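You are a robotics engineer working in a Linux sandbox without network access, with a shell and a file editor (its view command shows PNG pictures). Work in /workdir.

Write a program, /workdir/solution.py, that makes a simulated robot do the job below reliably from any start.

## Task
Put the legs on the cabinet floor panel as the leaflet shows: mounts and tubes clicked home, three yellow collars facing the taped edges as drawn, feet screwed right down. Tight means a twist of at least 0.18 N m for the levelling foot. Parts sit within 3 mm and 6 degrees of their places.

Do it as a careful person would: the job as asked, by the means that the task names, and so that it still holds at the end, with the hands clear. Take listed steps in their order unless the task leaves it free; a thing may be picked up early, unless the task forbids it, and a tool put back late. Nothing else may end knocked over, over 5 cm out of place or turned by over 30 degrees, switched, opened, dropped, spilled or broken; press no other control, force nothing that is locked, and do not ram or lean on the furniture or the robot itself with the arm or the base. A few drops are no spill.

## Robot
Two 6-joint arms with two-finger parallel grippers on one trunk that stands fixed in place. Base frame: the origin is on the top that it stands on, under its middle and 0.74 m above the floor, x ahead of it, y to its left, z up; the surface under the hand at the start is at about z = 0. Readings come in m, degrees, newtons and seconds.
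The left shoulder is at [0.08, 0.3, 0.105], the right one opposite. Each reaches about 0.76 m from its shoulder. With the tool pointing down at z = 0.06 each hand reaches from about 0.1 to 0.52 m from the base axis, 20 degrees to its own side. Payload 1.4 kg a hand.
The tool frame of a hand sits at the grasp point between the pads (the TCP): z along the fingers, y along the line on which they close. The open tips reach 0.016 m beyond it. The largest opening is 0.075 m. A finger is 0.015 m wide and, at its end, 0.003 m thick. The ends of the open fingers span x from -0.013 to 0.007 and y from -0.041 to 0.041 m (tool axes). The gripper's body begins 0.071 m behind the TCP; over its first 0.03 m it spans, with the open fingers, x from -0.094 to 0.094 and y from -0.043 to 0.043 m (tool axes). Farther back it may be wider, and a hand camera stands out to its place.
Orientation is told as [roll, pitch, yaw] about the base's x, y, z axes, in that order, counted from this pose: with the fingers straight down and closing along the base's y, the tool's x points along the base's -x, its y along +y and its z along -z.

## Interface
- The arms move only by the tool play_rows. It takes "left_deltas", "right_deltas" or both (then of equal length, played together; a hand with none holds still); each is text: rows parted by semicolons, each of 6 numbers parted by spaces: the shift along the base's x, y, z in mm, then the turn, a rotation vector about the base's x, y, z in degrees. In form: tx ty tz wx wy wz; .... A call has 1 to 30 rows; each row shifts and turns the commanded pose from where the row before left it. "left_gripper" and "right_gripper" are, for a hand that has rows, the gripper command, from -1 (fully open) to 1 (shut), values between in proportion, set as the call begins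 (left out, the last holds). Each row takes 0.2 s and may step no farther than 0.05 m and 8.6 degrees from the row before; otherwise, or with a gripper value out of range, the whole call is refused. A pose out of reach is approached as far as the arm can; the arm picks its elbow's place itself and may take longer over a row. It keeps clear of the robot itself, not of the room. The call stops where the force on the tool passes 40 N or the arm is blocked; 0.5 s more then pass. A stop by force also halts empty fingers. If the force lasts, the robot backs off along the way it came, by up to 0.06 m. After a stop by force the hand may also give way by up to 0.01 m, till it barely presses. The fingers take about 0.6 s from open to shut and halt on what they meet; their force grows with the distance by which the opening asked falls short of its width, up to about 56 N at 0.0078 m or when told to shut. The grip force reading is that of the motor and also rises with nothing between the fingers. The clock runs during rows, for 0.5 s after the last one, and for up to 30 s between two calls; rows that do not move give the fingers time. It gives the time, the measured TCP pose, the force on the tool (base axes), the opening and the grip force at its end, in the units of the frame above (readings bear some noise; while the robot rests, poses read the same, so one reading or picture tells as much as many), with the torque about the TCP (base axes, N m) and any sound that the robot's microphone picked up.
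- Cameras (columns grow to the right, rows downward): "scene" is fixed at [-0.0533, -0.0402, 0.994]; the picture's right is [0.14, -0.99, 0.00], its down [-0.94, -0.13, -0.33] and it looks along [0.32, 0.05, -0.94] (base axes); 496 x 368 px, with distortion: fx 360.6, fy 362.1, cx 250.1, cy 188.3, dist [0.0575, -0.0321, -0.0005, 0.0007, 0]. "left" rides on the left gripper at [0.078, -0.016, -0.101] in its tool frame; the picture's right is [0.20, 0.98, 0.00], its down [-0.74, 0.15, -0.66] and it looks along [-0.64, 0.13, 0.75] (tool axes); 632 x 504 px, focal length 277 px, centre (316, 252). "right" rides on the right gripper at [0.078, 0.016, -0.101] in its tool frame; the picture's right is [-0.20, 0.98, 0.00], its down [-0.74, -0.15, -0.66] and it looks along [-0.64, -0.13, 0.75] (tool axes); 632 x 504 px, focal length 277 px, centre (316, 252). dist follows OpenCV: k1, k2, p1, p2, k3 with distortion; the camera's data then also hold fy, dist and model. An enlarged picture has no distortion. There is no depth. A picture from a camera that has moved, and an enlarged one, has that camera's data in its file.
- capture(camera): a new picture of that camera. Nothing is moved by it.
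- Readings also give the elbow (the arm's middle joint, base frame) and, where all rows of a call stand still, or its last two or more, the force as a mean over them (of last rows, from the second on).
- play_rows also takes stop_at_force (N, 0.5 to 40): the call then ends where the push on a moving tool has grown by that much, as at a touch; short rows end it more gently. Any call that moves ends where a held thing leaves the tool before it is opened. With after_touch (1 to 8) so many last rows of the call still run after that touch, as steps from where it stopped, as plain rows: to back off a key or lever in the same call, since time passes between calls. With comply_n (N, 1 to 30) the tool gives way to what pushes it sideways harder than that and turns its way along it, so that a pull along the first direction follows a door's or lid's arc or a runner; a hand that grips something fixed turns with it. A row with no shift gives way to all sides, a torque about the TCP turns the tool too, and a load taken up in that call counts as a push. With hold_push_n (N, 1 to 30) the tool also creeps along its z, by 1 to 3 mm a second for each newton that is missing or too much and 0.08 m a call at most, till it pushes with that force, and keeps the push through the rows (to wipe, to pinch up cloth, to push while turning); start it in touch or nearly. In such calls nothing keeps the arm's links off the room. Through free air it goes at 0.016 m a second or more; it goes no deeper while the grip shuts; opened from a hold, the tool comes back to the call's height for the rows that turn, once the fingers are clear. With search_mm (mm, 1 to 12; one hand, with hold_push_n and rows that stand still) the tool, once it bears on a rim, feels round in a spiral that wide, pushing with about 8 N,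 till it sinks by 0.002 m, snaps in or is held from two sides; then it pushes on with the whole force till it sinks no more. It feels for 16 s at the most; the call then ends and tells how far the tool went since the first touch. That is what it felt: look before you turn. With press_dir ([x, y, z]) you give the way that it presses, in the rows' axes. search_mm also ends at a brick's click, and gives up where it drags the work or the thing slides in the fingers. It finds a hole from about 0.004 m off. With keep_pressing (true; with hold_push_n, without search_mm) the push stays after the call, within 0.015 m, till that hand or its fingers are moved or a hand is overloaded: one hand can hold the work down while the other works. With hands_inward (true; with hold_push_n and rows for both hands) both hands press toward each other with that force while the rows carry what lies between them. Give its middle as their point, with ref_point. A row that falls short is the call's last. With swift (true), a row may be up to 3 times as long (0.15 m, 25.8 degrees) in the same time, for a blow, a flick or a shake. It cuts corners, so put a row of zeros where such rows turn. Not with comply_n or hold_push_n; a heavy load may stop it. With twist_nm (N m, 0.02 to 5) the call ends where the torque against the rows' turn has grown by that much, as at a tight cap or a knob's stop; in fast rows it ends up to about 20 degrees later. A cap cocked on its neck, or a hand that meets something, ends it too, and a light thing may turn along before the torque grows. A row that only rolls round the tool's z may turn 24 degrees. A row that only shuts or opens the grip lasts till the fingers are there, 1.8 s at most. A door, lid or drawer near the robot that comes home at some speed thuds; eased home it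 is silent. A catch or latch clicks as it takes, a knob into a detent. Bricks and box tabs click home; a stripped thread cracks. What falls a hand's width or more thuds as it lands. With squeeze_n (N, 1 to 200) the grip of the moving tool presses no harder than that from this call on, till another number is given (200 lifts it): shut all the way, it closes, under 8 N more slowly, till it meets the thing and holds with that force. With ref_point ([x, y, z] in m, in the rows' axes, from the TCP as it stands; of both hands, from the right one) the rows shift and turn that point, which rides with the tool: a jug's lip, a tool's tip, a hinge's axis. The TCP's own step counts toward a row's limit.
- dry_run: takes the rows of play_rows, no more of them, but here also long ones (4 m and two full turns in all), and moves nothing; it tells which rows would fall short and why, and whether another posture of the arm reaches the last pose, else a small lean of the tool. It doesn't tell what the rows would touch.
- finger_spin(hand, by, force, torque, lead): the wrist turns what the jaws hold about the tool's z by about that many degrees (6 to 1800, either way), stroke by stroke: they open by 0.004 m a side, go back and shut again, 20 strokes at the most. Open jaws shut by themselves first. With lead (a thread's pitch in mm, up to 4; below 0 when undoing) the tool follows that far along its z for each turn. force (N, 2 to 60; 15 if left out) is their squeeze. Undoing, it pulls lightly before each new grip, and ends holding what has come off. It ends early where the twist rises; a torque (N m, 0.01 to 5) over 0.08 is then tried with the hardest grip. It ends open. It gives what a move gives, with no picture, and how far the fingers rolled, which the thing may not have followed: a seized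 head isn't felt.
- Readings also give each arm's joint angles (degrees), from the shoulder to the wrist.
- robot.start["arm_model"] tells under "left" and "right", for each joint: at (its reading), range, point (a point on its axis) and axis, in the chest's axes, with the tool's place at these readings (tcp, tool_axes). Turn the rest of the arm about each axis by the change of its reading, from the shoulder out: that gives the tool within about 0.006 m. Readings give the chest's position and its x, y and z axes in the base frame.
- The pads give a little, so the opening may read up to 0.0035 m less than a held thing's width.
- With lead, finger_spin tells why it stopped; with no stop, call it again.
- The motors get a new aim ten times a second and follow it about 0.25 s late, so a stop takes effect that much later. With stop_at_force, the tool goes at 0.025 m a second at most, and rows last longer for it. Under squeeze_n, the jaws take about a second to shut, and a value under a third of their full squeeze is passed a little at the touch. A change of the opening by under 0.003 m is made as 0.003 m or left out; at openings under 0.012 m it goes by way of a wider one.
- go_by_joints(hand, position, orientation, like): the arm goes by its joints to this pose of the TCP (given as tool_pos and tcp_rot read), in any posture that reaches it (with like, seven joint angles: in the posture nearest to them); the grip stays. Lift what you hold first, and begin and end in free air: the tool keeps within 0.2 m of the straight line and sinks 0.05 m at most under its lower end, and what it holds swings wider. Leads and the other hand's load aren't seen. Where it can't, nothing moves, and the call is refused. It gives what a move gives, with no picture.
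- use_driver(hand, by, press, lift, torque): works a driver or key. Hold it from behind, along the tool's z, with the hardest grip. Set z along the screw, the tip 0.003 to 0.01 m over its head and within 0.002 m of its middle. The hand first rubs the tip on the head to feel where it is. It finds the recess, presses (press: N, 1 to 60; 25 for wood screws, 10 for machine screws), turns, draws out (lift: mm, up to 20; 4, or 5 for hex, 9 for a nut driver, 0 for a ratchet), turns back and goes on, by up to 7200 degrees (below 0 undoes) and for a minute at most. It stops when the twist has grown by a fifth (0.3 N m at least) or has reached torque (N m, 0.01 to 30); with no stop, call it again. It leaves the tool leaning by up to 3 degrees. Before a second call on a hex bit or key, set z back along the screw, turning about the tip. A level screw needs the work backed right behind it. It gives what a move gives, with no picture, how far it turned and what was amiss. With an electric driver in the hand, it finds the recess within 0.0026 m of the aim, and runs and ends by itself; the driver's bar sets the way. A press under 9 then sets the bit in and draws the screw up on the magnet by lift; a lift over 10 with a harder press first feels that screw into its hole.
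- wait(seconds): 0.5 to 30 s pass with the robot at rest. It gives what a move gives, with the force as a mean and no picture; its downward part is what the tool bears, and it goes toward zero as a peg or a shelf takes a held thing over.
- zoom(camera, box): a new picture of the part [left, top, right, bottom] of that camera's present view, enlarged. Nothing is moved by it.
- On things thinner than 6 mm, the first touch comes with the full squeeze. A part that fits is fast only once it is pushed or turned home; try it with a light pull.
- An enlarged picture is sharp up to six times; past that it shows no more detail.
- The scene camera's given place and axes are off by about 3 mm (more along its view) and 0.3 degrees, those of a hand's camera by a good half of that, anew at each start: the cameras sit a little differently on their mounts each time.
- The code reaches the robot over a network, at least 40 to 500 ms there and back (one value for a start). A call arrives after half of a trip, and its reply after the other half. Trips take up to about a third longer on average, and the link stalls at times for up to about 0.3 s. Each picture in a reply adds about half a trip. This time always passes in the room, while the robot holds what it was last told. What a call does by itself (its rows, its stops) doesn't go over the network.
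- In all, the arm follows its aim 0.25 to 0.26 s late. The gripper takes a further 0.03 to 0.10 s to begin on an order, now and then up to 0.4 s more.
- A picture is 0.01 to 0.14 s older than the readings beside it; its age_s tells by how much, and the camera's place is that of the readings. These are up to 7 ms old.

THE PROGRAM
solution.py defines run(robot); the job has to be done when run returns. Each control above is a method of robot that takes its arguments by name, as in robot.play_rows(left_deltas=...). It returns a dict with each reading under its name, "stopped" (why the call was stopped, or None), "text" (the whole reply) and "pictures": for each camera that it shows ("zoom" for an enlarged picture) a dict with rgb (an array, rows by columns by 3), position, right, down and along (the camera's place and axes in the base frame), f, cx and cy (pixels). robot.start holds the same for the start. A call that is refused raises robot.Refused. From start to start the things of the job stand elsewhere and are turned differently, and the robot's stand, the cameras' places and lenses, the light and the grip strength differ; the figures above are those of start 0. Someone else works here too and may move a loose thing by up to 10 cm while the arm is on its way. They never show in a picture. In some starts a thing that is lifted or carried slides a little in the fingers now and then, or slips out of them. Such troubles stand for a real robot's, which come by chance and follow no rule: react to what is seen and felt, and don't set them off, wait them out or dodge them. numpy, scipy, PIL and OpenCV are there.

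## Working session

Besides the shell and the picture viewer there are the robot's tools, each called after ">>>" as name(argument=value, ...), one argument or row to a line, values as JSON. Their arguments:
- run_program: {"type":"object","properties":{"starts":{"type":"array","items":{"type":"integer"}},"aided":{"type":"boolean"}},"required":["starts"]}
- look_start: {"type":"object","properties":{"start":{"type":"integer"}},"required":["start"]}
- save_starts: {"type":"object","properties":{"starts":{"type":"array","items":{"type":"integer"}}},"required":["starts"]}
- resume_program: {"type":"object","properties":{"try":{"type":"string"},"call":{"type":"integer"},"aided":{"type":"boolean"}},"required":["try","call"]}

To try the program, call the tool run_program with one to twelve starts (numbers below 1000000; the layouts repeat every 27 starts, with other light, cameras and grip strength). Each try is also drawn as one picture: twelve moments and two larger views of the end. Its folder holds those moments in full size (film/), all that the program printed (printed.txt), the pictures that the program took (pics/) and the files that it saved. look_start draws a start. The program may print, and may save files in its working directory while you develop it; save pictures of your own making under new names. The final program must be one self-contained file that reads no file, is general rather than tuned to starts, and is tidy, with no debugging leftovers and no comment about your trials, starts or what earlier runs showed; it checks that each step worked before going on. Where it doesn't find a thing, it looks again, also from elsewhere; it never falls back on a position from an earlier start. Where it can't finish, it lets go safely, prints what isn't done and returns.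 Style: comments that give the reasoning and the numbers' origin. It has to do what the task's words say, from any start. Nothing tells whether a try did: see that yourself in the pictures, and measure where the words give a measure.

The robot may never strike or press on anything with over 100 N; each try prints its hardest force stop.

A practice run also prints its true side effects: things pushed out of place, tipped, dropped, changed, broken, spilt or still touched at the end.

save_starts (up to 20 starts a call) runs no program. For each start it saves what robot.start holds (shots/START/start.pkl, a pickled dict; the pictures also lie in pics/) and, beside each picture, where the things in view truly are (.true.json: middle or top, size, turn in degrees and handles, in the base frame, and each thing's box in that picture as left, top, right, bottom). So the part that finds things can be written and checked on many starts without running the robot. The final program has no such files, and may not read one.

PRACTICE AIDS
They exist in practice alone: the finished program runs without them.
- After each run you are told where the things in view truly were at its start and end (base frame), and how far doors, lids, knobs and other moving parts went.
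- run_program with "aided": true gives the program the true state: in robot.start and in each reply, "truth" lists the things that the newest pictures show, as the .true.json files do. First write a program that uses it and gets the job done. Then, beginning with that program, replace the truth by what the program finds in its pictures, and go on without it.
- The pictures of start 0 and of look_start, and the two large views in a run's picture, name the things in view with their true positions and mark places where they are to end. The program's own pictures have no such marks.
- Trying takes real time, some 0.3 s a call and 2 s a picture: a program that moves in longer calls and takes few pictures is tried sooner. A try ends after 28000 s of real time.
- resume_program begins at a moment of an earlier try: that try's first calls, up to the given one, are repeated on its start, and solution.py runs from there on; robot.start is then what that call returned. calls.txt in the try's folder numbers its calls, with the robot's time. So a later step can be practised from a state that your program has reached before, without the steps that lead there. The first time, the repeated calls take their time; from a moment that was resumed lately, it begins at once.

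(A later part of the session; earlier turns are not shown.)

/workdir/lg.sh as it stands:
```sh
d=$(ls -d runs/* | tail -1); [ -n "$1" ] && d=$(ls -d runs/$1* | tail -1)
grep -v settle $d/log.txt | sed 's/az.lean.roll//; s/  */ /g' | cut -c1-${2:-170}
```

```bash
cd /workdir; sh lg.sh 029 900
```

```text
['stopped', 'text', 'taken', 'pictures'] dict_keys(['position', 'right', 'down', 'along', 'f', 'cx', 'cy', 'age_s', 'rgb'])
travel [-0.8 1.21 -0.63] [-1.48 0.41 -0.24] [-1.18 0.67 -0.24] [-0.1 -0.1 0. ]
line [-0.32 1.16 -0.26] [-0.32 1.16 -0.26] [-0.32 1.16 -0.26] [0.1 0. 0.1]
line2 [-0.76 1.21 -0.05] [-0.77 1.21 -0.06] [-0.77 1.21 -0.06] [0. 0. 0.]
travel [-0.27 0.38 -0.31] [-0.27 0.39 -0.31] [-0.27 0.4 -0.31] [-0.2 -0.2 0. ]
line [-0.23 0.07 -0.39] [-0.23 0.07 -0.39] [-0.23 0.07 -0.39] [0. 0. 0.]
line2 [ 0.09 0.22 -0.48] [ 0.08 0.23 -0.5 ] [ 0.06 0.86 -0.56] [0.1 0.1 0. ]
travel [-0.75 0.84 -0.45] [-0.75 0.85 -0.46] [-0.85 0.84 -0.46] [-0.1 0. -0.1]
line [-0.67 0.43 -0.28] [-0.65 0.49 -0.33] [-0.76 0.5 -0.36] [-0.1 0. -0.1]
line2 [-1. 0.41 0.33] [-1.31 0.15 0.45] [-0.97 0.66 0.34] [-0.2 -0.2 0.1]
travel [-0.53 1.62 -0.31] [-0.54 1.51 -0.31] [-0.63 1.41 -0.3 ] [ 0. -0.1 0. ]
line [-0.76 1.49 -0.12] [-0.77 1.49 -0.12] [-0.77 1.49 -0.13] [ 0. 0. -0.1]
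line2 [-0.41 1.01 -0.24] [-0.41 1.01 -0.24] [-0.41 1.01 -0.24] [ 0. 0.1 -0.1]
travel [-0.55 0.77 -0.57] [-0.55 0.77 -0.57] [-0.56 0.78 -0.58] [ 0. 0.1 -0.1]
line [-0.28 0.38 -0.04] [-0.28 0.39 -0.04] [-0.28 0.39 -0.04] [0. 0. 0.1]
line2 [-0.33 0.9 -0.2 ] [-0.33 0.91 -0.21] [-0.33 0.91 -0.21] [0. 0. 0.]
 ! 259 every row is in reach : 
{'stopped': 'None', 'text': 'every row is in reach', 'every row is in reach': '', 'pictures': '{}'}
 ! 260 every row is in reach : 
 ! 261 every row is in reach : 
 ! 262 every row is in reach : 
 ! 263 every row is in reach : 
 ! 264 right hand would fall short : row 23, 24 (row 23: the arm would meet the other arm; short by 0.007 m and 0.0 degrees; no clear posture reaches the last pose from here; it does with the tool turned by [12.0, 4.0, 8.0] degrees about
{'stopped': 'None', 'text': 'right hand would fall short: row 23, 24 (row 23: the arm would meet the other arm; short by 0.007 m and 0.0 degrees; no clear posture reaches the last pose from here; it does with the tool turned by [12.0, 4.0, 8.0] degrees about the base axes)', 'right hand would fall short': 'row 23, 24 (row 23: the arm would meet the other arm; short by 0.007 m and 0.0 degrees; no clear posture reaches the last pose from here; it does with the tool turned by [12.0, 4.0, 8.0] degrees about the base axes)', 'pictures': '{}'}
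 ! 265 every row is in reach : 
 ! 266 every row is in reach : 
 ! 267 every row is in reach : 
 ! 268 every row is in reach : 
 ! 269 every row is in reach : 
 ! 270 right hand would fall short : row 22, 23, 24 (row 22: the arm would meet the other arm; short by 0.004 m and 0.0 degrees; no clear posture reaches the last pose from here)
{'stopped': 'None', 'text': 'right hand would fall short: row 22, 23, 24 (row 22: the arm would meet the other arm; short by 0.004 m and 0.0 degrees; no clear posture reaches the last pose from here)', 'right hand would fall short': 'row 22, 23, 24 (row 22: the arm would meet the other arm; short by 0.004 m and 0.0 degrees; no clear posture reaches the last pose from here)', 'pictures': '{}'}
 ! 271 right hand would fall short : row 12, 13, 14, 15, 16, 17, 18, 19, 20, 21, 22, 23, 24 (row 12: the arm would meet the robot's body; short by 0.018 m and 1.0 degrees; no clear posture reaches the last pose from here)
 ! 272 right hand would fall short : row 20, 21, 22, 23, 24 (row 20: the arm would meet the other arm; short by 0.007 m and 0.0 degrees; no clear posture reaches the last pose from here)
 ! 273 right hand would fall short : row 19, 20, 21, 22, 23, 24 (row 19: the arm would meet the robot's body; short by 0.007 m and 0.0 degrees; no clear posture reaches the last pose from here; it does with the tool turned by [-15.0, 2.0
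 ! 274 every row is in reach : 
 ! 275 every row is in reach : 
 ! 276 every row is in reach : 
 ! 277 right hand would fall short : row 20, 21, 22, 23, 24 (row 20: the arm would meet the other arm; short by 0.007 m and 0.0 degrees; no clear posture reaches the last pose from here)
 ! 278 right hand would fall short : row 12, 13, 14, 15, 16, 17, 18, 19, 20, 21, 22, 23, 24 (row 12: the arm would meet the robot's body; short by 0.018 m and 2.0 degrees; no clear posture reaches the last pose from here)
 ! 279 right hand would fall short : row 24 (row 24: the arm would meet the other arm; short by 0.009 m and 0.0 degrees; no clear posture reaches the last pose from here; it does with the tool turned by [5.0, 12.0, 7.0] degrees about the
 ! 280 right hand would fall short : row 20, 21, 22, 23, 24 (row 20: the arm would meet the robot's body; short by 0.004 m and 0.0 degrees; no clear posture reaches the last pose from here)
 ! 281 right hand would fall short : row 15, 16, 17, 18, 19, 20, 21, 22, 23, 24 (row 15: the arm would meet the robot's body; short by 0.006 m and 0.0 degrees; no clear posture reaches the last pose from here)
 ! 282 every row is in reach : 
 ! 283 every row is in reach : 
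 ! 284 every row is in reach : 
 ! 285 every row is in reach : 
 ! 286 every row is in reach : 
 ! 287 every row is in reach : 
 ! 288 every row is in reach : 
 ! 289 every row is in reach : 
 ! 290 every row is in reach : 
 ! 291 every row is in reach : 
 ! 292 every row is in reach : 
 ! 293 right hand would fall short : row 24 (row 24: the arm would meet the robot's body; short by 0.003 m and 0.0 degrees; no clear posture reaches the last pose from here; it does with the tool turned by [15.0, -2.0, -2.0] degrees abou
 ! 294 every row is in reach : 
 ! 295 right hand would fall short : row 20, 21, 22, 23, 24 (row 20: the arm would meet the robot's body; short by 0.006 m and 0.0 degrees; no clear posture reaches the last pose from here)
 ! 296 every row is in reach : 
 ! 297 every row is in reach : 
 ! 298 every row is in reach : 
 ! 299 every row is in reach : 
 ! 300 every row is in reach : 
 ! 301 every row is in reach : 
 ! 302 every row is in reach : 
 ! 303 every row is in reach : 
 ! 304 every row is in reach : 
 ! 305 right hand would fall short : row 24 (row 24: the arm would meet the other arm; short by 0.009 m and 0.0 degrees; no clear posture reaches the last pose from here)
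 ! 306 every row is in reach : 
 ! 307 right hand would fall short : row 24 (row 24: the arm would meet the other arm; short by 0.007 m and 0.0 degrees; no clear posture reaches the last pose from here; it does with the tool turned by [13.0, -5.0, -4.0] degrees about t
 ! 308 every row is in reach : 
 ! 309 right hand would fall short : row 10, 11, 12, 13, 14, 15, 16, 17, 18, 19, 20, 21, 22, 23, 24 (row 10: the arm would meet the robot's body; short by 0.006 m and 3.0 degrees; another posture of the arm reaches the last pose)
 ! 310 right hand would fall short : row 24 (row 24: the arm would meet the robot's body; short by 0.005 m and 0.0 degrees; no clear posture reaches the last pose from here; it does with the tool turned by [5.0, 13.0, 6.0] degrees about 
 ! 311 right hand would fall short : row 14, 15, 16, 17, 18, 19, 20, 21, 22, 23, 24 (row 14: the arm would meet the robot's body; short by 0.004 m and 0.0 degrees; another posture of the arm reaches the last pose)
 ! 312 right hand would fall short : row 10, 11, 12 (row 10: the arm would meet the robot's body; short by 0.004 m and 1.0 degrees; another posture of the arm reaches the last pose)
 ! 313 right hand would fall short : row 13, 14, 15, 16, 17, 18, 19, 20, 21, 22, 23, 24 (row 13: the arm would meet the robot's body; short by 0.009 m and 0.0 degrees; no clear posture reaches the last pose from here)
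 ! 314 every row is in reach : 
 ! 315 right hand would fall short : row 24 (row 24: the arm would meet the robot's body; short by 0.005 m and 0.0 degrees; no clear posture reaches the last pose from here; it does with the tool turned by [11.0, -5.0, -8.0] degrees abou
 ! 316 right hand would fall short : row 19, 20, 21, 22, 23, 24 (row 19: the arm would meet the other arm; short by 0.009 m and 0.0 degrees; no clear posture reaches the last pose from here)
 ! 317 every row is in reach : 
 ! 318 right hand would fall short : row 24 (row 24: the arm would meet the other arm; short by 0.008 m and 0.0 degrees; no clear posture reaches the last pose from here; it does with the tool turned by [4.0, 22.0, 20.0] degrees about th
 ! 319 right hand would fall short : row 19, 20, 21, 22, 23, 24 (row 19: the arm would meet the robot's body; short by 0.009 m and 0.0 degrees; no clear posture reaches the last pose from here)
 ! 320 every row is in reach : 
 ! 321 right hand would fall short : row 22, 23, 24 (row 22: the arm would meet the other arm; short by 0.007 m and 0.0 degrees; no clear posture reaches the last pose from here)
 ! 322 every row is in reach : 
 ! 323 every row is in reach : 
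 ! 324 every row is in reach : 
 ! 325 every row is in reach : 
 ! 326 every row is in reach : 
 ! 327 every row is in reach : 
 ! 328 every row is in reach : 
 ! 329 every row is in reach : 
 ! 330 right hand would fall short : row 22, 23, 24 (row 22: the arm would meet the other arm; short by 0.007 m and 0.0 degrees; no clear posture reaches the last pose from here; it does with the tool turned by [10.0, 11.0, 3.0] degrees 
 ! 331 right hand would fall short : row 20, 21, 22, 23, 24 (row 20: the arm would meet the robot's body; short by 0.009 m and 0.0 degrees; no clear posture reaches the last pose from here)
 ! 332 every row is in reach : 
 ! 333 every row is in reach : 
 ! 334 every row is in reach : 
 ! 335 every row is in reach : 
 ! 336 every row is in reach : 
 ! 337 every row is in reach : 
 ! 338 every row is in reach : 
 ! 339 every row is in reach : 
 ! 340 right hand would fall short : row 15, 16, 17, 18, 19, 20, 21, 22, 23, 24 (row 15: the arm would meet the robot's body; short by 0.01 m and 0.0 degrees; no clear posture reaches the last pose from here)
 ! 341 every row is in reach : 
 ! 342 every row is in reach : 
 ! 343 every row is in reach : 
 ! 344 every row is in reach : 
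 ! 345 every row is in reach : 
 ! 346 every row is in reach : 
 ! 347 every row is in reach : 
 ! 348 right hand would fall short : row 23, 24 (row 23: the arm would meet the other arm; short by 0.009 m and 0.0 degrees; no clear posture reaches the last pose from here; it does with the tool turned by [11.0, 9.0, 5.0] degrees about
 ! 349 every row is in reach : 
 ! 350 every row is in reach : 
 ! 351 every row is in reach : 
 ! 352 right hand would fall short : row 12, 13, 14, 15, 16, 17, 18, 19, 20, 21, 22, 23, 24 (row 12: the arm would meet the robot's body; short by 0.011 m and 2.0 degrees; no clear posture reaches the last pose from here)
 ! 353 every row is in reach : 
 ! 354 right hand would fall short : row 12, 13, 14, 15, 16, 17, 18, 19, 20, 21, 22, 23, 24 (row 12: the arm would meet the robot's body; short by 0.018 m and 2.0 degrees; no clear posture reaches the last pose from here)
 ! 355 every row is in reach : 
 ! 356 right hand would fall short : row 13, 14, 15, 16, 17, 18, 19, 20, 21, 22, 23, 24 (row 13: the arm would meet the robot's body; short by 0.004 m and 0.0 degrees; no clear posture reaches the last pose from here)
 ! 357 right hand would fall short : row 23, 24 (row 23: the arm would meet the other arm; short by 0.008 m and 0.0 degrees; no clear posture reaches the last pose from here)
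 ! 358 every row is in reach : 
 ! 359 every row is in reach : 
 ! 360 every row is in reach : 
 ! 361 every row is in reach : 
 ! 362 every row is in reach : 
 ! 363 right hand would fall short : row 12, 13, 14, 15, 16, 17, 18, 19, 20, 21, 22, 23, 24 (row 12: the arm would meet the robot's body; short by 0.011 m and 1.0 degrees; no clear posture reaches the last pose from here; it does with th
 ! 364 right hand would fall short : row 19, 20, 21, 22, 23, 24 (row 19: the arm would meet the other arm; short by 0.009 m and 0.0 degrees; no clear posture reaches the last pose from here)
 ! 365 right hand would fall short : row 20, 21, 22, 23, 24 (row 20: the arm would meet the other arm; short by 0.006 m and 0.0 degrees; no clear posture reaches the last pose from here)
 ! 366 every row is in reach : 
 ! 367 every row is in reach : 
 ! 368 every row is in reach : 
 ! 369 right hand would fall short : row 24 (row 24: the arm would meet the other arm; short by 0.008 m and 0.0 degrees; no clear posture reaches the last pose from here; it does with the tool turned by [24.0, 18.0, 0.0] degrees about th
 ! 370 every row is in reach : 
 ! 371 right hand would fall short : row 20, 21, 22, 23, 24 (row 20: the arm would meet the other arm; short by 0.004 m and 0.0 degrees; no clear posture reaches the last pose from here)
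 ! 372 right hand would fall short : row 9, 10, 11, 12, 13, 14, 15, 16, 17, 18, 19, 20, 21, 22, 23, 24 (row 9: the arm would meet the robot's body; short by 0.01 m and 4.0 degrees; another posture of the arm reaches the last pose)
 ! 373 every row is in reach : 
 ! 374 right hand would fall short : row 19, 20, 21, 22, 23, 24 (row 19: the arm would meet the other arm; short by 0.004 m and 0.0 degrees; no clear posture reaches the last pose from here)
 ! 375 every row is in reach : 
 ! 376 every row is in reach : 
 ! 377 every row is in reach : 
 ! 378 every row is in reach : 
 ! 379 every row is in reach : 
 ! 380 right hand would fall short : row 19, 20, 21, 22, 23, 24 (row 19: the arm would meet the robot's body; short by 0.009 m and 0.0 degrees; no clear posture reaches the last pose from here)
 ! 381 every row is in reach : 
 ! 382 every row is in reach : 
 ! 383 right hand would fall short : row 20, 21, 22, 23, 24 (row 20: the arm would meet the other arm; short by 0.006 m and 0.0 degrees; no clear posture reaches the last pose from here)
 ! 384 every row is in reach : 
 ! 385 every row is in reach : 
 ! 386 every row is in reach : 
 ! 387 right hand would fall short : row 24 (row 24: the arm would meet the robot's body; short by 0.006 m and 0.0 degrees; no clear posture reaches the last pose from here; it does with the tool turned by [14.0, 5.0, 0.0] degrees about 
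 ! 388 every row is in reach : 
 ! 389 right hand would fall short : row 13, 14, 15, 16, 17, 18, 19, 20, 21, 22, 23, 24 (row 13: the arm would meet the robot's body; short by 0.007 m and 0.0 degrees; no clear posture reaches the last pose from here)
 ! 390 right hand would fall short : row 11, 12, 13, 14, 15, 16, 17, 18, 19, 20, 21, 22, 23, 24 (row 11: the arm would meet the robot's body; short by 0.004 m and 1.0 degrees; no clear posture reaches the last pose from here)
 ! 391 every row is in reach : 
 ! 392 every row is in reach : 
 ! 393 every row is in reach : 
 ! 394 every row is in reach : 
 ! 395 every row is in reach : 
 ! 396 right hand would fall short : row 12, 22, 23, 24 (row 12: the arm would meet the robot's body; short by 0.015 m and 2.0 degrees; no clear posture reaches the last pose from here)
 ! 397 every row is in reach : 
 ! 398 every row is in reach : 
 ! 399 every row is in reach : 
 ! 400 every row is in reach : 
 ! 401 every row is in reach : 
 ! 402 right hand would fall short : row 21, 22, 23, 24 (row 21: the arm would meet the other arm; short by 0.007 m and 0.0 degrees; no clear posture reaches the last pose from here)
< truncated lines 164-234 >
...fall short : row 19, 20, 21, 22, 23, 24 (row 19: the arm would meet the robot's body; short by 0.008 m and 0.0 degrees; no clear posture reaches the last pose from here; it does with the tool turned by [-11.0, -5.
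 ! 474 every row is in reach : 
 ! 475 right hand would fall short : row 21, 22, 23, 24 (row 21: the arm would meet the robot's body; short by 0.005 m and 0.0 degrees; no clear posture reaches the last pose from here; it does with the tool turned by [-3.0, 15.0, 0.0] d
 ! 476 every row is in reach : 
 ! 477 every row is in reach : 
 ! 478 right hand would fall short : row 21, 22, 23, 24 (row 21: the arm would meet the robot's body; short by 0.01 m and 0.0 degrees; no clear posture reaches the last pose from here; it does with the tool turned by [-2.0, 30.0, 0.0] de
 ! 479 every row is in reach : 
 ! 480 every row is in reach : 
 ! 481 every row is in reach : 
 ! 482 every row is in reach : 
 ! 483 every row is in reach : 
 ! 484 every row is in reach : 
 ! 485 right hand would fall short : row 22, 23, 24 (row 22: the arm would meet the robot's body; short by 0.004 m and 0.0 degrees; no clear posture reaches the last pose from here)
 ! 486 every row is in reach : 
 ! 487 every row is in reach : 
 ! 488 every row is in reach : 
 ! 489 every row is in reach : 
 ! 490 right hand would fall short : row 22, 23, 24 (row 22: the arm would meet the robot's body; short by 0.01 m and 0.0 degrees; no clear posture reaches the last pose from here)
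 ! 491 every row is in reach : 
 ! 492 every row is in reach : 
 ! 493 right hand would fall short : row 21, 22, 23, 24 (row 21: the arm would meet the robot's body; short by 0.009 m and 0.0 degrees; no clear posture reaches the last pose from here; it does with the tool turned by [15.0, -2.0, 2.0] d
 ! 494 every row is in reach : 
 ! 495 every row is in reach : 
 ! 496 every row is in reach : 
 ! 497 every row is in reach : 
 ! 498 right hand would fall short : row 24 (row 24: the arm would meet the robot's body; short by 0.013 m and 0.0 degrees; no clear posture reaches the last pose from here; it does with the tool turned by [14.0, -5.0, 2.0] degrees about
 ! 499 every row is in reach : 
 ! 500 every row is in reach : 
 ! 501 every row is in reach : 
 ! 502 every row is in reach : 
 ! 503 every row is in reach : 
 ! 504 every row is in reach : 
 ! 505 every row is in reach : 
 ! 506 right hand would fall short : row 23, 24 (row 23: the arm would meet the robot's body; short by 0.004 m and 0.0 degrees; no clear posture reaches the last pose from here; it does with the tool turned by [-9.0, 12.0, 0.0] degrees a
 ! 507 right hand would fall short : row 24 (row 24: the arm would meet the robot's body; short by 0.011 m and 0.0 degrees; no clear posture reaches the last pose from here; it does with the tool turned by [-7.0, -12.0, -4.0] degrees abo
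 ! 508 right hand would fall short : row 23, 24 (row 23: the arm would meet the robot's body; short by 0.004 m and 0.0 degrees; no clear posture reaches the last pose from here; it does with the tool turned by [-9.0, 12.0, 0.0] degrees a
 ! 509 every row is in reach : 
 ! 510 every row is in reach : 
 ! 511 every row is in reach : 
 ! 512 every row is in reach : 
 ! 513 every row is in reach : 
 ! 514 right hand would fall short : row 20, 21, 22, 23, 24 (row 20: the arm would meet the robot's body; short by 0.01 m and 0.0 degrees; no clear posture reaches the last pose from here; it does with the tool turned by [-1.0, 30.0, 3.0
 ! 515 every row is in reach : 
 ! 516 every row is in reach : 
 ! 517 every row is in reach : 
 ! 518 every row is in reach : 
 ! 519 every row is in reach : 
 ! 520 every row is in reach : 
 ! 521 every row is in reach : 
 ! 522 every row is in reach : 
 ! 523 every row is in reach : 
 ! 524 every row is in reach : 
 ! 525 every row is in reach : 
 ! 526 every row is in reach : 
 ! 527 every row is in reach : 
 ! 528 every row is in reach : 
 ! 529 every row is in reach : 
 ! 530 every row is in reach : 
 ! 531 every row is in reach : 
 ! 532 every row is in reach : 
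 ! 533 every row is in reach : 
 ! 534 every row is in reach : 
 ! 535 every row is in reach : 
 ! 536 right hand would fall short : row 24 (row 24: the arm would meet the robot's body; short by 0.005 m and 0.0 degrees; no clear posture reaches the last pose from here; it does with the tool turned by [14.0, -4.0, -1.0] degrees abou
 ! 537 right hand would fall short : row 20, 21, 22, 23, 24 (row 20: the arm would meet the robot's body; short by 0.008 m and 0.0 degrees; no clear posture reaches the last pose from here)
 ! 538 right hand would fall short : row 24 (row 24: the arm would meet the robot's body; short by 0.011 m and 0.0 degrees; no clear posture reaches the last pose from here; it does with the tool turned by [-10.0, 11.0, 1.0] degrees abou
 ! 539 every row is in reach : 
 ! 540 right hand would fall short : row 18, 19, 20, 21, 22, 23, 24 (row 18: the arm would meet the robot's body; short by 0.006 m and 0.0 degrees; no clear posture reaches the last pose from here; it does with the tool turned by [-12.0,
 ! 541 every row is in reach : 
 ! 542 every row is in reach : 
 ! 543 every row is in reach : 
 ! 544 every row is in reach : 
 ! 545 right hand would fall short : row 20, 21, 22, 23, 24 (row 20: the arm would meet the robot's body; short by 0.01 m and 0.0 degrees; no clear posture reaches the last pose from here)
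 ! 546 every row is in reach : 
 ! 547 every row is in reach : 
 ! 548 right hand would fall short : row 22, 23, 24 (row 22: the arm would meet the robot's body; short by 0.01 m and 0.0 degrees; no clear posture reaches the last pose from here; it does with the tool turned by [-1.0, 15.0, 0.0] degree
 ! 549 right hand would fall short : row 24 (row 24: the arm would meet the robot's body; short by 0.008 m and 0.0 degrees; no clear posture reaches the last pose from here; it does with the tool turned by [13.0, -7.0, 2.0] degrees about
 ! 550 every row is in reach : 
 ! 551 every row is in reach : 
 ! 552 right hand would fall short : row 21, 22, 23, 24 (row 21: the arm would meet the robot's body; short by 0.01 m and 0.0 degrees; no clear posture reaches the last pose from here)
 ! 553 right hand would fall short : row 24 (row 24: the arm would meet the robot's body; short by 0.005 m and 0.0 degrees; no clear posture reaches the last pose from here; it does with the tool turned by [-13.0, 8.0, 0.0] degrees about
 ! 554 right hand would fall short : row 24 (row 24: the arm would meet the robot's body; short by 0.01 m and 0.0 degrees; no clear posture reaches the last pose from here)
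 ! 555 every row is in reach : 
 ! 556 every row is in reach : 
 ! 557 right hand would fall short : row 20, 21, 22, 23, 24 (row 20: the arm would meet the robot's body; short by 0.01 m and 0.0 degrees; no clear posture reaches the last pose from here)
 ! 558 every row is in reach : 
 ! 559 every row is in reach : 
 ! 560 every row is in reach : 
 ! 561 every row is in reach : 
 ! 562 right hand would fall short : row 23, 24 (row 23: the arm would meet the robot's body; short by 0.008 m and 0.0 degrees; no clear posture reaches the last pose from here; it does with the tool turned by [3.0, 15.0, 0.0] degrees ab
 ! 563 every row is in reach : 
 ! 564 every row is in reach : 
 ! 565 every row is in reach : 
 ! 566 every row is in reach : 
 ! 567 every row is in reach : 
 ! 568 every row is in reach : 
 ! 569 every row is in reach : 
 ! 570 every row is in reach : 
 ! 571 right hand would fall short : row 23, 24 (row 23: the arm would meet the robot's body; short by 0.004 m and 0.0 degrees; no clear posture reaches the last pose from here)
 ! 572 every row is in reach : 
 ! 573 every row is in reach : 
 ! 574 every row is in reach : 
 ! 575 right hand would fall short : row 20, 21, 22, 23, 24 (row 20: the arm would meet the robot's body; short by 0.01 m and 0.0 degrees; no clear posture reaches the last pose from here)
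 ! 576 every row is in reach : 
 ! 577 every row is in reach : 
 ! 578 every row is in reach : 
 ! 579 every row is in reach : 
 ! 580 every row is in reach : 
 ! 581 right hand would fall short : row 16, 17, 18, 19, 20, 21, 22, 23, 24 (row 16: the arm would meet the robot's body; short by 0.008 m and 0.0 degrees; no clear posture reaches the last pose from here; it does with the tool turned by
 ! 582 every row is in reach : 
 ! 583 every row is in reach : 
 ! 584 every row is in reach : 
 ! 585 right hand would fall short : row 24 (row 24: the arm would meet the robot's body; short by 0.008 m and 0.0 degrees; no clear posture reaches the last pose from here)
 ! 586 right hand would fall short : row 24 (row 24: the arm would meet the robot's body; short by 0.004 m and 0.0 degrees; no clear posture reaches the last pose from here; it does with the tool turned by [-11.0, -5.0, -9.0] degrees abo
 ! 587 right hand would fall short : row 23, 24 (row 23: the arm would meet the robot's body; short by 0.005 m and 0.0 degrees; no clear posture reaches the last pose from here)
 ! 588 right hand would fall short : row 21, 22, 23, 24 (row 21: the arm would meet the robot's body; short by 0.004 m and 0.0 degrees; no clear posture reaches the last pose from here; it does with the tool turned by [0.0, 30.0, -1.0] d
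 ! 589 every row is in reach : 
 ! 590 every row is in reach : 
 ! 591 every row is in reach : 
 ! 592 every row is in reach : 
 ! 593 right hand would fall short : row 22, 23, 24 (row 22: the arm would meet the robot's body; short by 0.008 m and 0.0 degrees; no clear posture reaches the last pose from here; it does with the tool turned by [4.0, 14.0, -1.0] degre
 ! 594 every row is in reach : 
 ! 595 every row is in reach : 
 ! 596 every row is in reach : 
 ! 597 every row is in reach : 
 ! 598 every row is in reach : 
 ! 599 every row is in reach : 
 ! 600 every row is in reach : 
 ! 601 every row is in reach : 
 ! 602 every row is in reach : 
 ! 603 right hand would fall short : row 16, 17, 18, 19, 20, 21, 22, 23, 24 (row 16: the arm would meet the robot's body; short by 0.01 m and 0.0 degrees; another posture of the arm reaches the last pose)
 ! 604 right hand would fall short : row 20, 21, 22, 23, 24 (row 20: the arm would meet the robot's body; short by 0.009 m and 0.0 degrees; no clear posture reaches the last pose from here; it does with the tool turned by [1.0, 15.0, 3.0
 ! 605 every row is in reach : 
 ! 606 every row is in reach : 
 ! 607 every row is in reach : 
 ! 608 every row is in reach : 
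 ! 609 every row is in reach : 
 ! 610 every row is in reach : 
 ! 611 every row is in reach : 
 ! 612 every row is in reach : 
 ! 613 right hand would fall short : row 24 (row 24: the arm would meet the robot's body; short by 0.01 m and 0.0 degrees; no clear posture reaches the last pose from here; it does with the tool turned by [-9.0, 12.0, 0.0] degrees about 
 ! 614 every row is in reach : 
 ! 615 every row is in reach : 
 ! 616 every row is in reach : 
 ! 617 every row is in reach : 
 ! 618 every row is in reach : 
 ! 619 every row is in reach : 
 ! 620 every row is in reach : 
 ! 621 right hand would fall short : row 23, 24 (row 23: the arm would meet the robot's body; short by 0.003 m and 0.0 degrees; no clear posture reaches the last pose from here; it does with the tool turned by [-2.0, 15.0, 0.0] degrees a
 ! 622 every row is in reach : 
 ! 623 right hand would fall short : row 24 (row 24: the arm would meet the robot's body; short by 0.01 m and 0.0 degrees; no clear posture reaches the last pose from here; it does with the tool turned by [-13.0, 1.0, -7.0] degrees about
 ! 624 every row is in reach : 
 ! 625 right hand would fall short : row 23, 24 (row 23: the arm would meet the robot's body; short by 0.007 m and 0.0 degrees; no clear posture reaches the last pose from here; it does with the tool turned by [15.0, 0.0, -1.0] degrees a
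 ! 626 right hand would fall short : row 24 (row 24: the arm would meet the robot's body; short by 0.01 m and 0.0 degrees; no clear posture reaches the last pose from here; it does with the tool turned by [-13.0, 7.0, 0.0] degrees about 
 ! 627 every row is in reach : 
 ! 628 right hand would fall short : row 24 (row 24: the arm would meet the robot's body; short by 0.007 m and 0.0 degrees; no clear posture reaches the last pose from here; it does with the tool turned by [-13.0, 8.0, 0.0] degrees about
 ! 629 right hand would fall short : row 24 (row 24: the arm would meet the robot's body; short by 0.012 m and 0.0 degrees; no clear posture reaches the last pose from here; it does with the tool turned by [-11.0, 10.0, 0.0] degrees abou
 ! 630 every row is in reach : 
 ! 631 every row is in reach : 
 ! 632 every row is in reach : 
 ! 633 right hand would fall short : row 21, 22, 23, 24 (row 21: the arm would meet the robot's body; short by 0.01 m and 0.0 degrees; no clear posture reaches the last pose from here; it does with the tool turned by [7.0, 29.0, 1.0] deg
 ! 634 every row is in reach : 
 ! 635 right hand would fall short : row 24 (row 24: the arm would meet the robot's body; short by 0.007 m and 0.0 degrees; no clear posture reaches the last pose from here; it does with the tool turned by [-11.0, 8.0, 6.0] degrees about
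 ! 636 every row is in reach : 
 ! 637 every row is in reach : 
 ! 638 every row is in reach : 
 ! 639 every row is in reach : 
 ! 640 right hand would fall short : row 19, 20, 21, 22, 23, 24 (row 19: the arm would meet the robot's body; short by 0.008 m and 0.0 degrees; no clear posture reaches the last pose from here)
 ! 641 right hand would fall short : row 24 (row 24: the arm would meet the robot's body; short by 0.009 m and 0.0 degrees; no clear posture reaches the last pose from here; it does with the tool turned by [4.0, 12.0, 8.0] degrees about 
 ! 642 every row is in reach : 
 ! 643 right hand would fall short : row 18, 19, 20, 21, 22, 23, 24 (row 18: the arm would meet the robot's body; short by 0.01 m and 0.0 degrees; another posture of the arm reaches the last pose)
 ! 644 every row is in reach : 
 ! 645 every row is in reach : 
 ! 646 right hand would fall short : row 20, 21, 22, 23, 24 (row 20: the arm would meet the robot's body; short by 0.01 m and 0.0 degrees; no clear posture reaches the last pose from here)
 ! 647 right hand would fall short : row 22, 23, 24 (row 22: the arm would meet the robot's body; short by 0.005 m and 0.0 degrees; no clear posture reaches the last pose from here)
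 ! 648 every row is in reach : 
 ! 649 every row is in reach : 
 ! 650 every row is in reach : 
 ! 651 every row is in reach : 
 ! 652 every row is in reach : 
 ! 653 every row is in reach : 
 ! 654 right hand would fall short : row 22, 23, 24 (row 22: the arm would meet the robot's body; short by 0.004 m and 0.0 degrees; no clear posture reaches the last pose from here; it does with the tool turned by [7.0, 29.0, 0.0] degree
end 654 cpu 4 real 271
```

```bash
cd /workdir; wc -l dev/*.py; cat bx.sh rs.sh lg.sh; cat dev/a_geom.py dev/b_kin.py
```

```text
   131 dev/a_geom.py
   133 dev/b_kin.py
    77 dev/c_holes.py
   185 dev/d_fit.py
    42 dev/e0.py
    51 dev/e1.py
    37 dev/e2.py
    50 dev/e3.py
    50 dev/e4.py
    61 dev/e5.py
    52 dev/e6.py
    34 dev/e7.py
    35 dev/e_parts.py
   236 dev/f_arm.py
   185 dev/g_survey.py
   227 dev/h_plan.py
   614 dev/i_job.py
     1 dev/r.py
    50 dev/x_dev.py
  2251 total
cat dev/[a-j]_*.py dev/x_dev.py "$@" > solution.py
echo "RESUME=('$1',$2)" > dev/r.py; shift; shift; sh bx.sh dev/r.py "$@"
d=$(ls -d runs/* | tail -1); [ -n "$1" ] && d=$(ls -d runs/$1* | tail -1)
grep -v settle $d/log.txt | sed 's/az.lean.roll//; s/  */ /g' | cut -c1-${2:-170}
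import collections
import contextlib
import itertools
import re

import cv2
import numpy as np
from scipy.optimize import least_squares
from scipy.spatial.transform import Rotation

UP = np.array([0.0, 0.0, 1.0])
TOOL_DOWN = np.diag([-1.0, 1.0, -1.0])    # tool axes at roll = pitch = yaw = 0


def rot(vector):
    """Rotation matrix of a rotation vector (radians)."""
    return cv2.Rodrigues(np.asarray(vector, float))[0]


def rotvec(matrix):
    return Rotation.from_matrix(matrix).as_rotvec()


def about_z(degrees):
    return rot([0.0, 0.0, np.radians(degrees)])


def wrap(degrees, period=360.0):
    return (degrees + period / 2) % period - period / 2


def heading(vector):
    return np.degrees(np.arctan2(vector[1], vector[0]))


def norm(vector):
    return float(np.linalg.norm(vector))


def angle_about(axis, a, b):
    """The turn (radians) about the axis from direction a to direction b."""
    across = [axis[1] * a[2] - axis[2] * a[1], axis[2] * a[0] - axis[0] * a[2], axis[0] * a[1] - axis[1] * a[0]]
    return np.arctan2(b @ across, a @ b - (a @ axis) * (b @ axis))


class Pose:
    """A rigid frame: origin p and axes R (as columns)."""

    def __init__(self, p=(0, 0, 0), R=None):
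        self.p = np.array(p, float)
        self.R = np.eye(3) if R is None else np.array(R, float)

    def __mul__(self, other):
        return Pose(self.p + self.R @ other.p, self.R @ other.R)

    def __call__(self, points):
        return np.asarray(points, float) @ self.R.T + self.p

    def inv(self):
        return Pose(-self.R.T @ self.p, self.R.T)

    def shifted(self, shift):
        return Pose(self.p + shift, self.R)

    def raised(self, height):
        return Pose(self.p + height * UP, self.R)

    def nudged(self, twist):
        """Shifted by twist[:3] and turned about its own origin by twist[3:], both in base axes."""
        return Pose(self.p + twist[:3], rot(twist[3:]) @ self.R)

    def twist_to(self, other):
        return np.r_[other.p - self.p, rotvec(other.R @ self.R.T)]

    def turned_about(self, point, turn):
        return Pose(point + turn @ (self.p - point), turn @ self.R)

    @property
    def yaw(self):
        return heading(self.R[:, 0])

    @property
    def tilt(self):
        return np.degrees(np.arccos(np.clip(self.R[2, 2], -1, 1)))


def flat_pose(x, y, z, yaw=0.0):
    return Pose((x, y, z), about_z(yaw))


def tool_pose(point, azimuth, lean):
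    """Fingers leaning from straight down toward the azimuth; the pads stay upright."""
    return Pose(point, about_z(azimuth) @ rot([0.0, -np.radians(lean), 0.0]) @ TOOL_DOWN)


class View:
    """A picture without distortion, with the camera's corrected pose (right, down, along)."""

    def __init__(self, picture, correct=lambda pose: pose):
        self.rgb = np.ascontiguousarray(picture["rgb"])
        self.f = float(picture["f"])
        self.centre = np.array([picture["cx"], picture["cy"]], float)
        axes = np.array([picture["right"], picture["down"], picture["along"]], float).T
        self.given = Pose(picture["position"], Rotation.from_matrix(axes).as_matrix())
        self.pose = correct(self.given)
        self.size = np.array(self.rgb.shape[1::-1])
        self.shades, self.masks = {}, {}
        self.hidden = np.zeros(self.rgb.shape[:2], np.uint8)    # 1 where the robot is in the way

    def project(self, points, pose=None):
        pose = pose or self.pose
        local = (np.asarray(points, float) - pose.p) @ pose.R
        return local[..., :2] / np.maximum(local[..., 2:], 1e-3) * self.f + self.centre

    def depth(self, points):
        return (points - self.pose.p) @ self.pose.R[:, 2]

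    def scale(self, point):
        """Pixels a metre at a point; nothing of interest is nearer than the fingertips."""
        return self.f / max(self.depth(point), 0.12)

    def rays(self, pixels):
        flat = (np.asarray(pixels, float) - self.centre) / self.f
        return np.concatenate([flat, np.ones(flat.shape[:-1] + (1,))], -1) @ self.pose.R.T

    def on_plane(self, pixels, z):
        rays = self.rays(pixels)
        return self.pose.p + rays * (z - self.pose.p[2]) / np.minimum(rays[..., 2:], -1e-3)

    def inside(self, pixels, border=2):
        return np.all((pixels > border) & (pixels < self.size - 1 - border), axis=-1)


JOINTS = [0, 1, 3, 4, 5, 6]    # the third of the seven readings is a joint that this arm lacks


class Kinematics:
    """The nominal arm of robot.start["arm_model"] and its errors, learnt from pictures."""

    # Errors: 6 joint offsets, 4 sags (rad per N m, joints 2 to 5), 6 backlashes, the arm's
    # stand (shift, tilt) and the camera's seat (shift, turn). Means and spreads are those of
    # hand-camera measurements of this arm; the seat's are the ones that the manual gives.
    ERROR_MEAN = np.r_[np.zeros(6), np.radians([0.04, 0.08, 0.24, 0.28]),
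                       np.radians([-0.13, -0.01, -0.01, 0, -0.06, -0.04]),
                       0, 0, 0, 0, np.radians(-0.9), 0, np.zeros(6)]
    ERROR_SPREAD = np.r_[np.radians([1.0, 0.7, 0.7, 2.0, 2.0, 3.0]), np.radians([0.03, 0.06, 0.08, 0.2]),
                         np.radians([0.03] * 6), 0.02, 0.012, 0.005, np.radians([0.4, 0.4, 0.6]),
                         [0.0017] * 3, np.radians([0.17] * 3)]

    def __init__(self, model, chest):
        self.q0 = np.radians(model["at"])[JOINTS]
        self.limits = np.radians(model["range"])[JOINTS]
        self.points = np.array(model["point"])[JOINTS] + chest
        self.axes = np.array(model["axis"])[JOINTS]
        self.axes /= np.linalg.norm(self.axes, axis=1)[:, None]
        axes = Rotation.from_matrix(np.array(model["tool_axes"]).T).as_matrix()
        self.home = Pose(np.array(model["tcp"]) + chest, axes)
        self.base = self.points[0]
        self.cross = self.points[5] + self.axes[5] * ((self.points[4] - self.points[5]) @ self.axes[5])
        self.errors = self.ERROR_MEAN.copy()
        self.jaws = Pose()    # the middle between the pads lies up to 2.5 mm beside the TCP that is read

    def forward(self, q):
        """The tool's pose, and each joint's axis and a point on it."""
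        R, t = np.eye(3), np.zeros(3)
        axes, points = np.empty((6, 3)), np.empty((6, 3))
        for i in range(6):
            axes[i], points[i] = R @ self.axes[i], R @ self.points[i] + t
            R = R @ rot(self.axes[i] * (q[i] - self.q0[i]))
            t = points[i] - R @ self.points[i]
        return Pose(R @ self.home.p + t, R @ self.home.R), axes, points

    def inverse(self, pose):
        """Joint angles for a pose as the motors read it (elbow up), or None.

        Joints 2 to 4 are parallel, and the last two axes meet in the arm's plane."""
        (spin, pitch, _, _, swing, roll), (_, shoulder, elbow, wrist, _, _) = self.axes, self.points
        target = (pose * self.home.inv())(self.cross)
        d1 = angle_about(spin, self.cross - self.base, target - self.base)
        back = rot(-spin * d1)
        turn = back @ pose.R @ self.home.R.T
        d234 = angle_about(pitch, roll, turn @ roll)
        tipped = rot(pitch * d234)
        d5 = angle_about(swing, roll, tipped.T @ turn @ roll)
        d6 = angle_about(roll, swing, rot(-swing * d5) @ tipped.T @ turn @ swing)
        span = self.base + back @ (target - self.base) - tipped @ (self.cross - wrist) - shoulder
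        upper, fore = elbow - shoulder, wrist - elbow
        cosine = (span @ span - upper @ upper - fore @ fore) / (2 * norm(upper) * norm(fore))
        if abs(cosine) > 1:
            return None
        d3 = np.arccos(cosine) - angle_about(pitch, upper, fore)
        d2 = angle_about(pitch, upper + rot(pitch * d3) @ fore, span)
        return self.q0 + wrap(np.array([d1, d2, d3, d234 - d2 - d3, d5, d6]), 2 * np.pi)

    def jacobian(self, q):
        tool, axes, points = self.forward(q)
        return np.vstack([np.cross(axes, tool.p - points).T, axes.T])

    def margin(self, q):
        """Degrees to the nearest joint limit."""
        if q is None:
            return -np.inf
        return np.degrees(min((q - self.limits[:, 0]).min(), (self.limits[:, 1] - q).min()))

    def gravity_torques(self, q):
        """From rough link masses (kg); only the shape matters, the sag factors are fitted."""
        tool, axes, at = self.forward(q)
        centres = np.array([(at[1] + at[2]) / 2, (at[2] + at[3]) / 2, (at[3] + at[4]) / 2, at[5],
                            tool.p - 0.11 * tool.R[:, 2]])
        weights = 9.81 * np.array([1.4, 1.0, 0.45, 0.4, 0.6])
        torques = np.zeros(6)
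        for i in range(1, 6):
            moment = weights[i - 1:] @ (centres[i - 1:] - at[i])
            torques[i] = axes[i, 1] * moment[0] - axes[i, 0] * moment[1]
        return torques

    def correction(self, q, direction, errors=None, torques=None):
        """The motion that takes the tool from where it is read to where it is."""
        e = self.errors if errors is None else errors
        torques = self.gravity_torques(q) if torques is None else torques
        bend = e[:6] + e[10:16] * direction
        bend[1:5] += e[6:10] * torques[1:5]
        stand = Pose().turned_about(self.base, rot(e[19:22])).shifted(e[16:19])
        return stand * self.forward(q + bend)[0] * self.forward(q)[0].inv()

    def camera_seat(self, errors=None):
        e = self.errors if errors is None else errors
        return Pose(e[22:25], rot(e[25:28]))

    def solve(self, pose):
        """Joint readings at which the tool truly has this pose, or None."""
        pose = pose * self.jaws.inv()
        q = self.inverse(pose)
        for _ in range(2):
            if q is not None:
                q = self.inverse(self.correction(q, 0.0).inv() * pose)
        return q

    def true_pose(self, q):
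        return self.correction(q, 0.0) * self.forward(q)[0] * self.jaws

    def calibrate(self, shots):
        """Fit the errors to shots: (q, direction, given camera pose, seen pose, its weights).

        Returns each shot's misfit in standard deviations."""
        torques = [self.gravity_torques(shot[0]) for shot in shots]

        def misfit(x):
            e = self.ERROR_MEAN + x * self.ERROR_SPREAD
            seat = self.camera_seat(e)
            return np.concatenate([weights @ seen.twist_to(self.correction(q, direction, e, torque) * given * seat)
                                   for (q, direction, given, seen, weights), torque in zip(shots, torques)])

        x, trust = (self.errors - self.ERROR_MEAN) / self.ERROR_SPREAD, np.ones(6 * len(shots))
        for _ in range(3):
            misses = misfit(x)
            rows = np.array([misfit(x + 0.01 * unit) - misses for unit in np.eye(len(x))]).T / 0.01
            for _ in range(4):    # a shot that disagrees with the others loses its weight
                step = np.linalg.solve(rows.T * trust @ rows + np.eye(len(x)), -rows.T * trust @ misses - x)
                sizes = np.sqrt(((misses + rows @ step).reshape(-1, 6) ** 2).mean(axis=1))
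                trust = np.repeat(1 / (1 + (sizes / 2) ** 2), 6)
            x = x + step
        self.errors = self.ERROR_MEAN + x * self.ERROR_SPREAD
        return sizes
```

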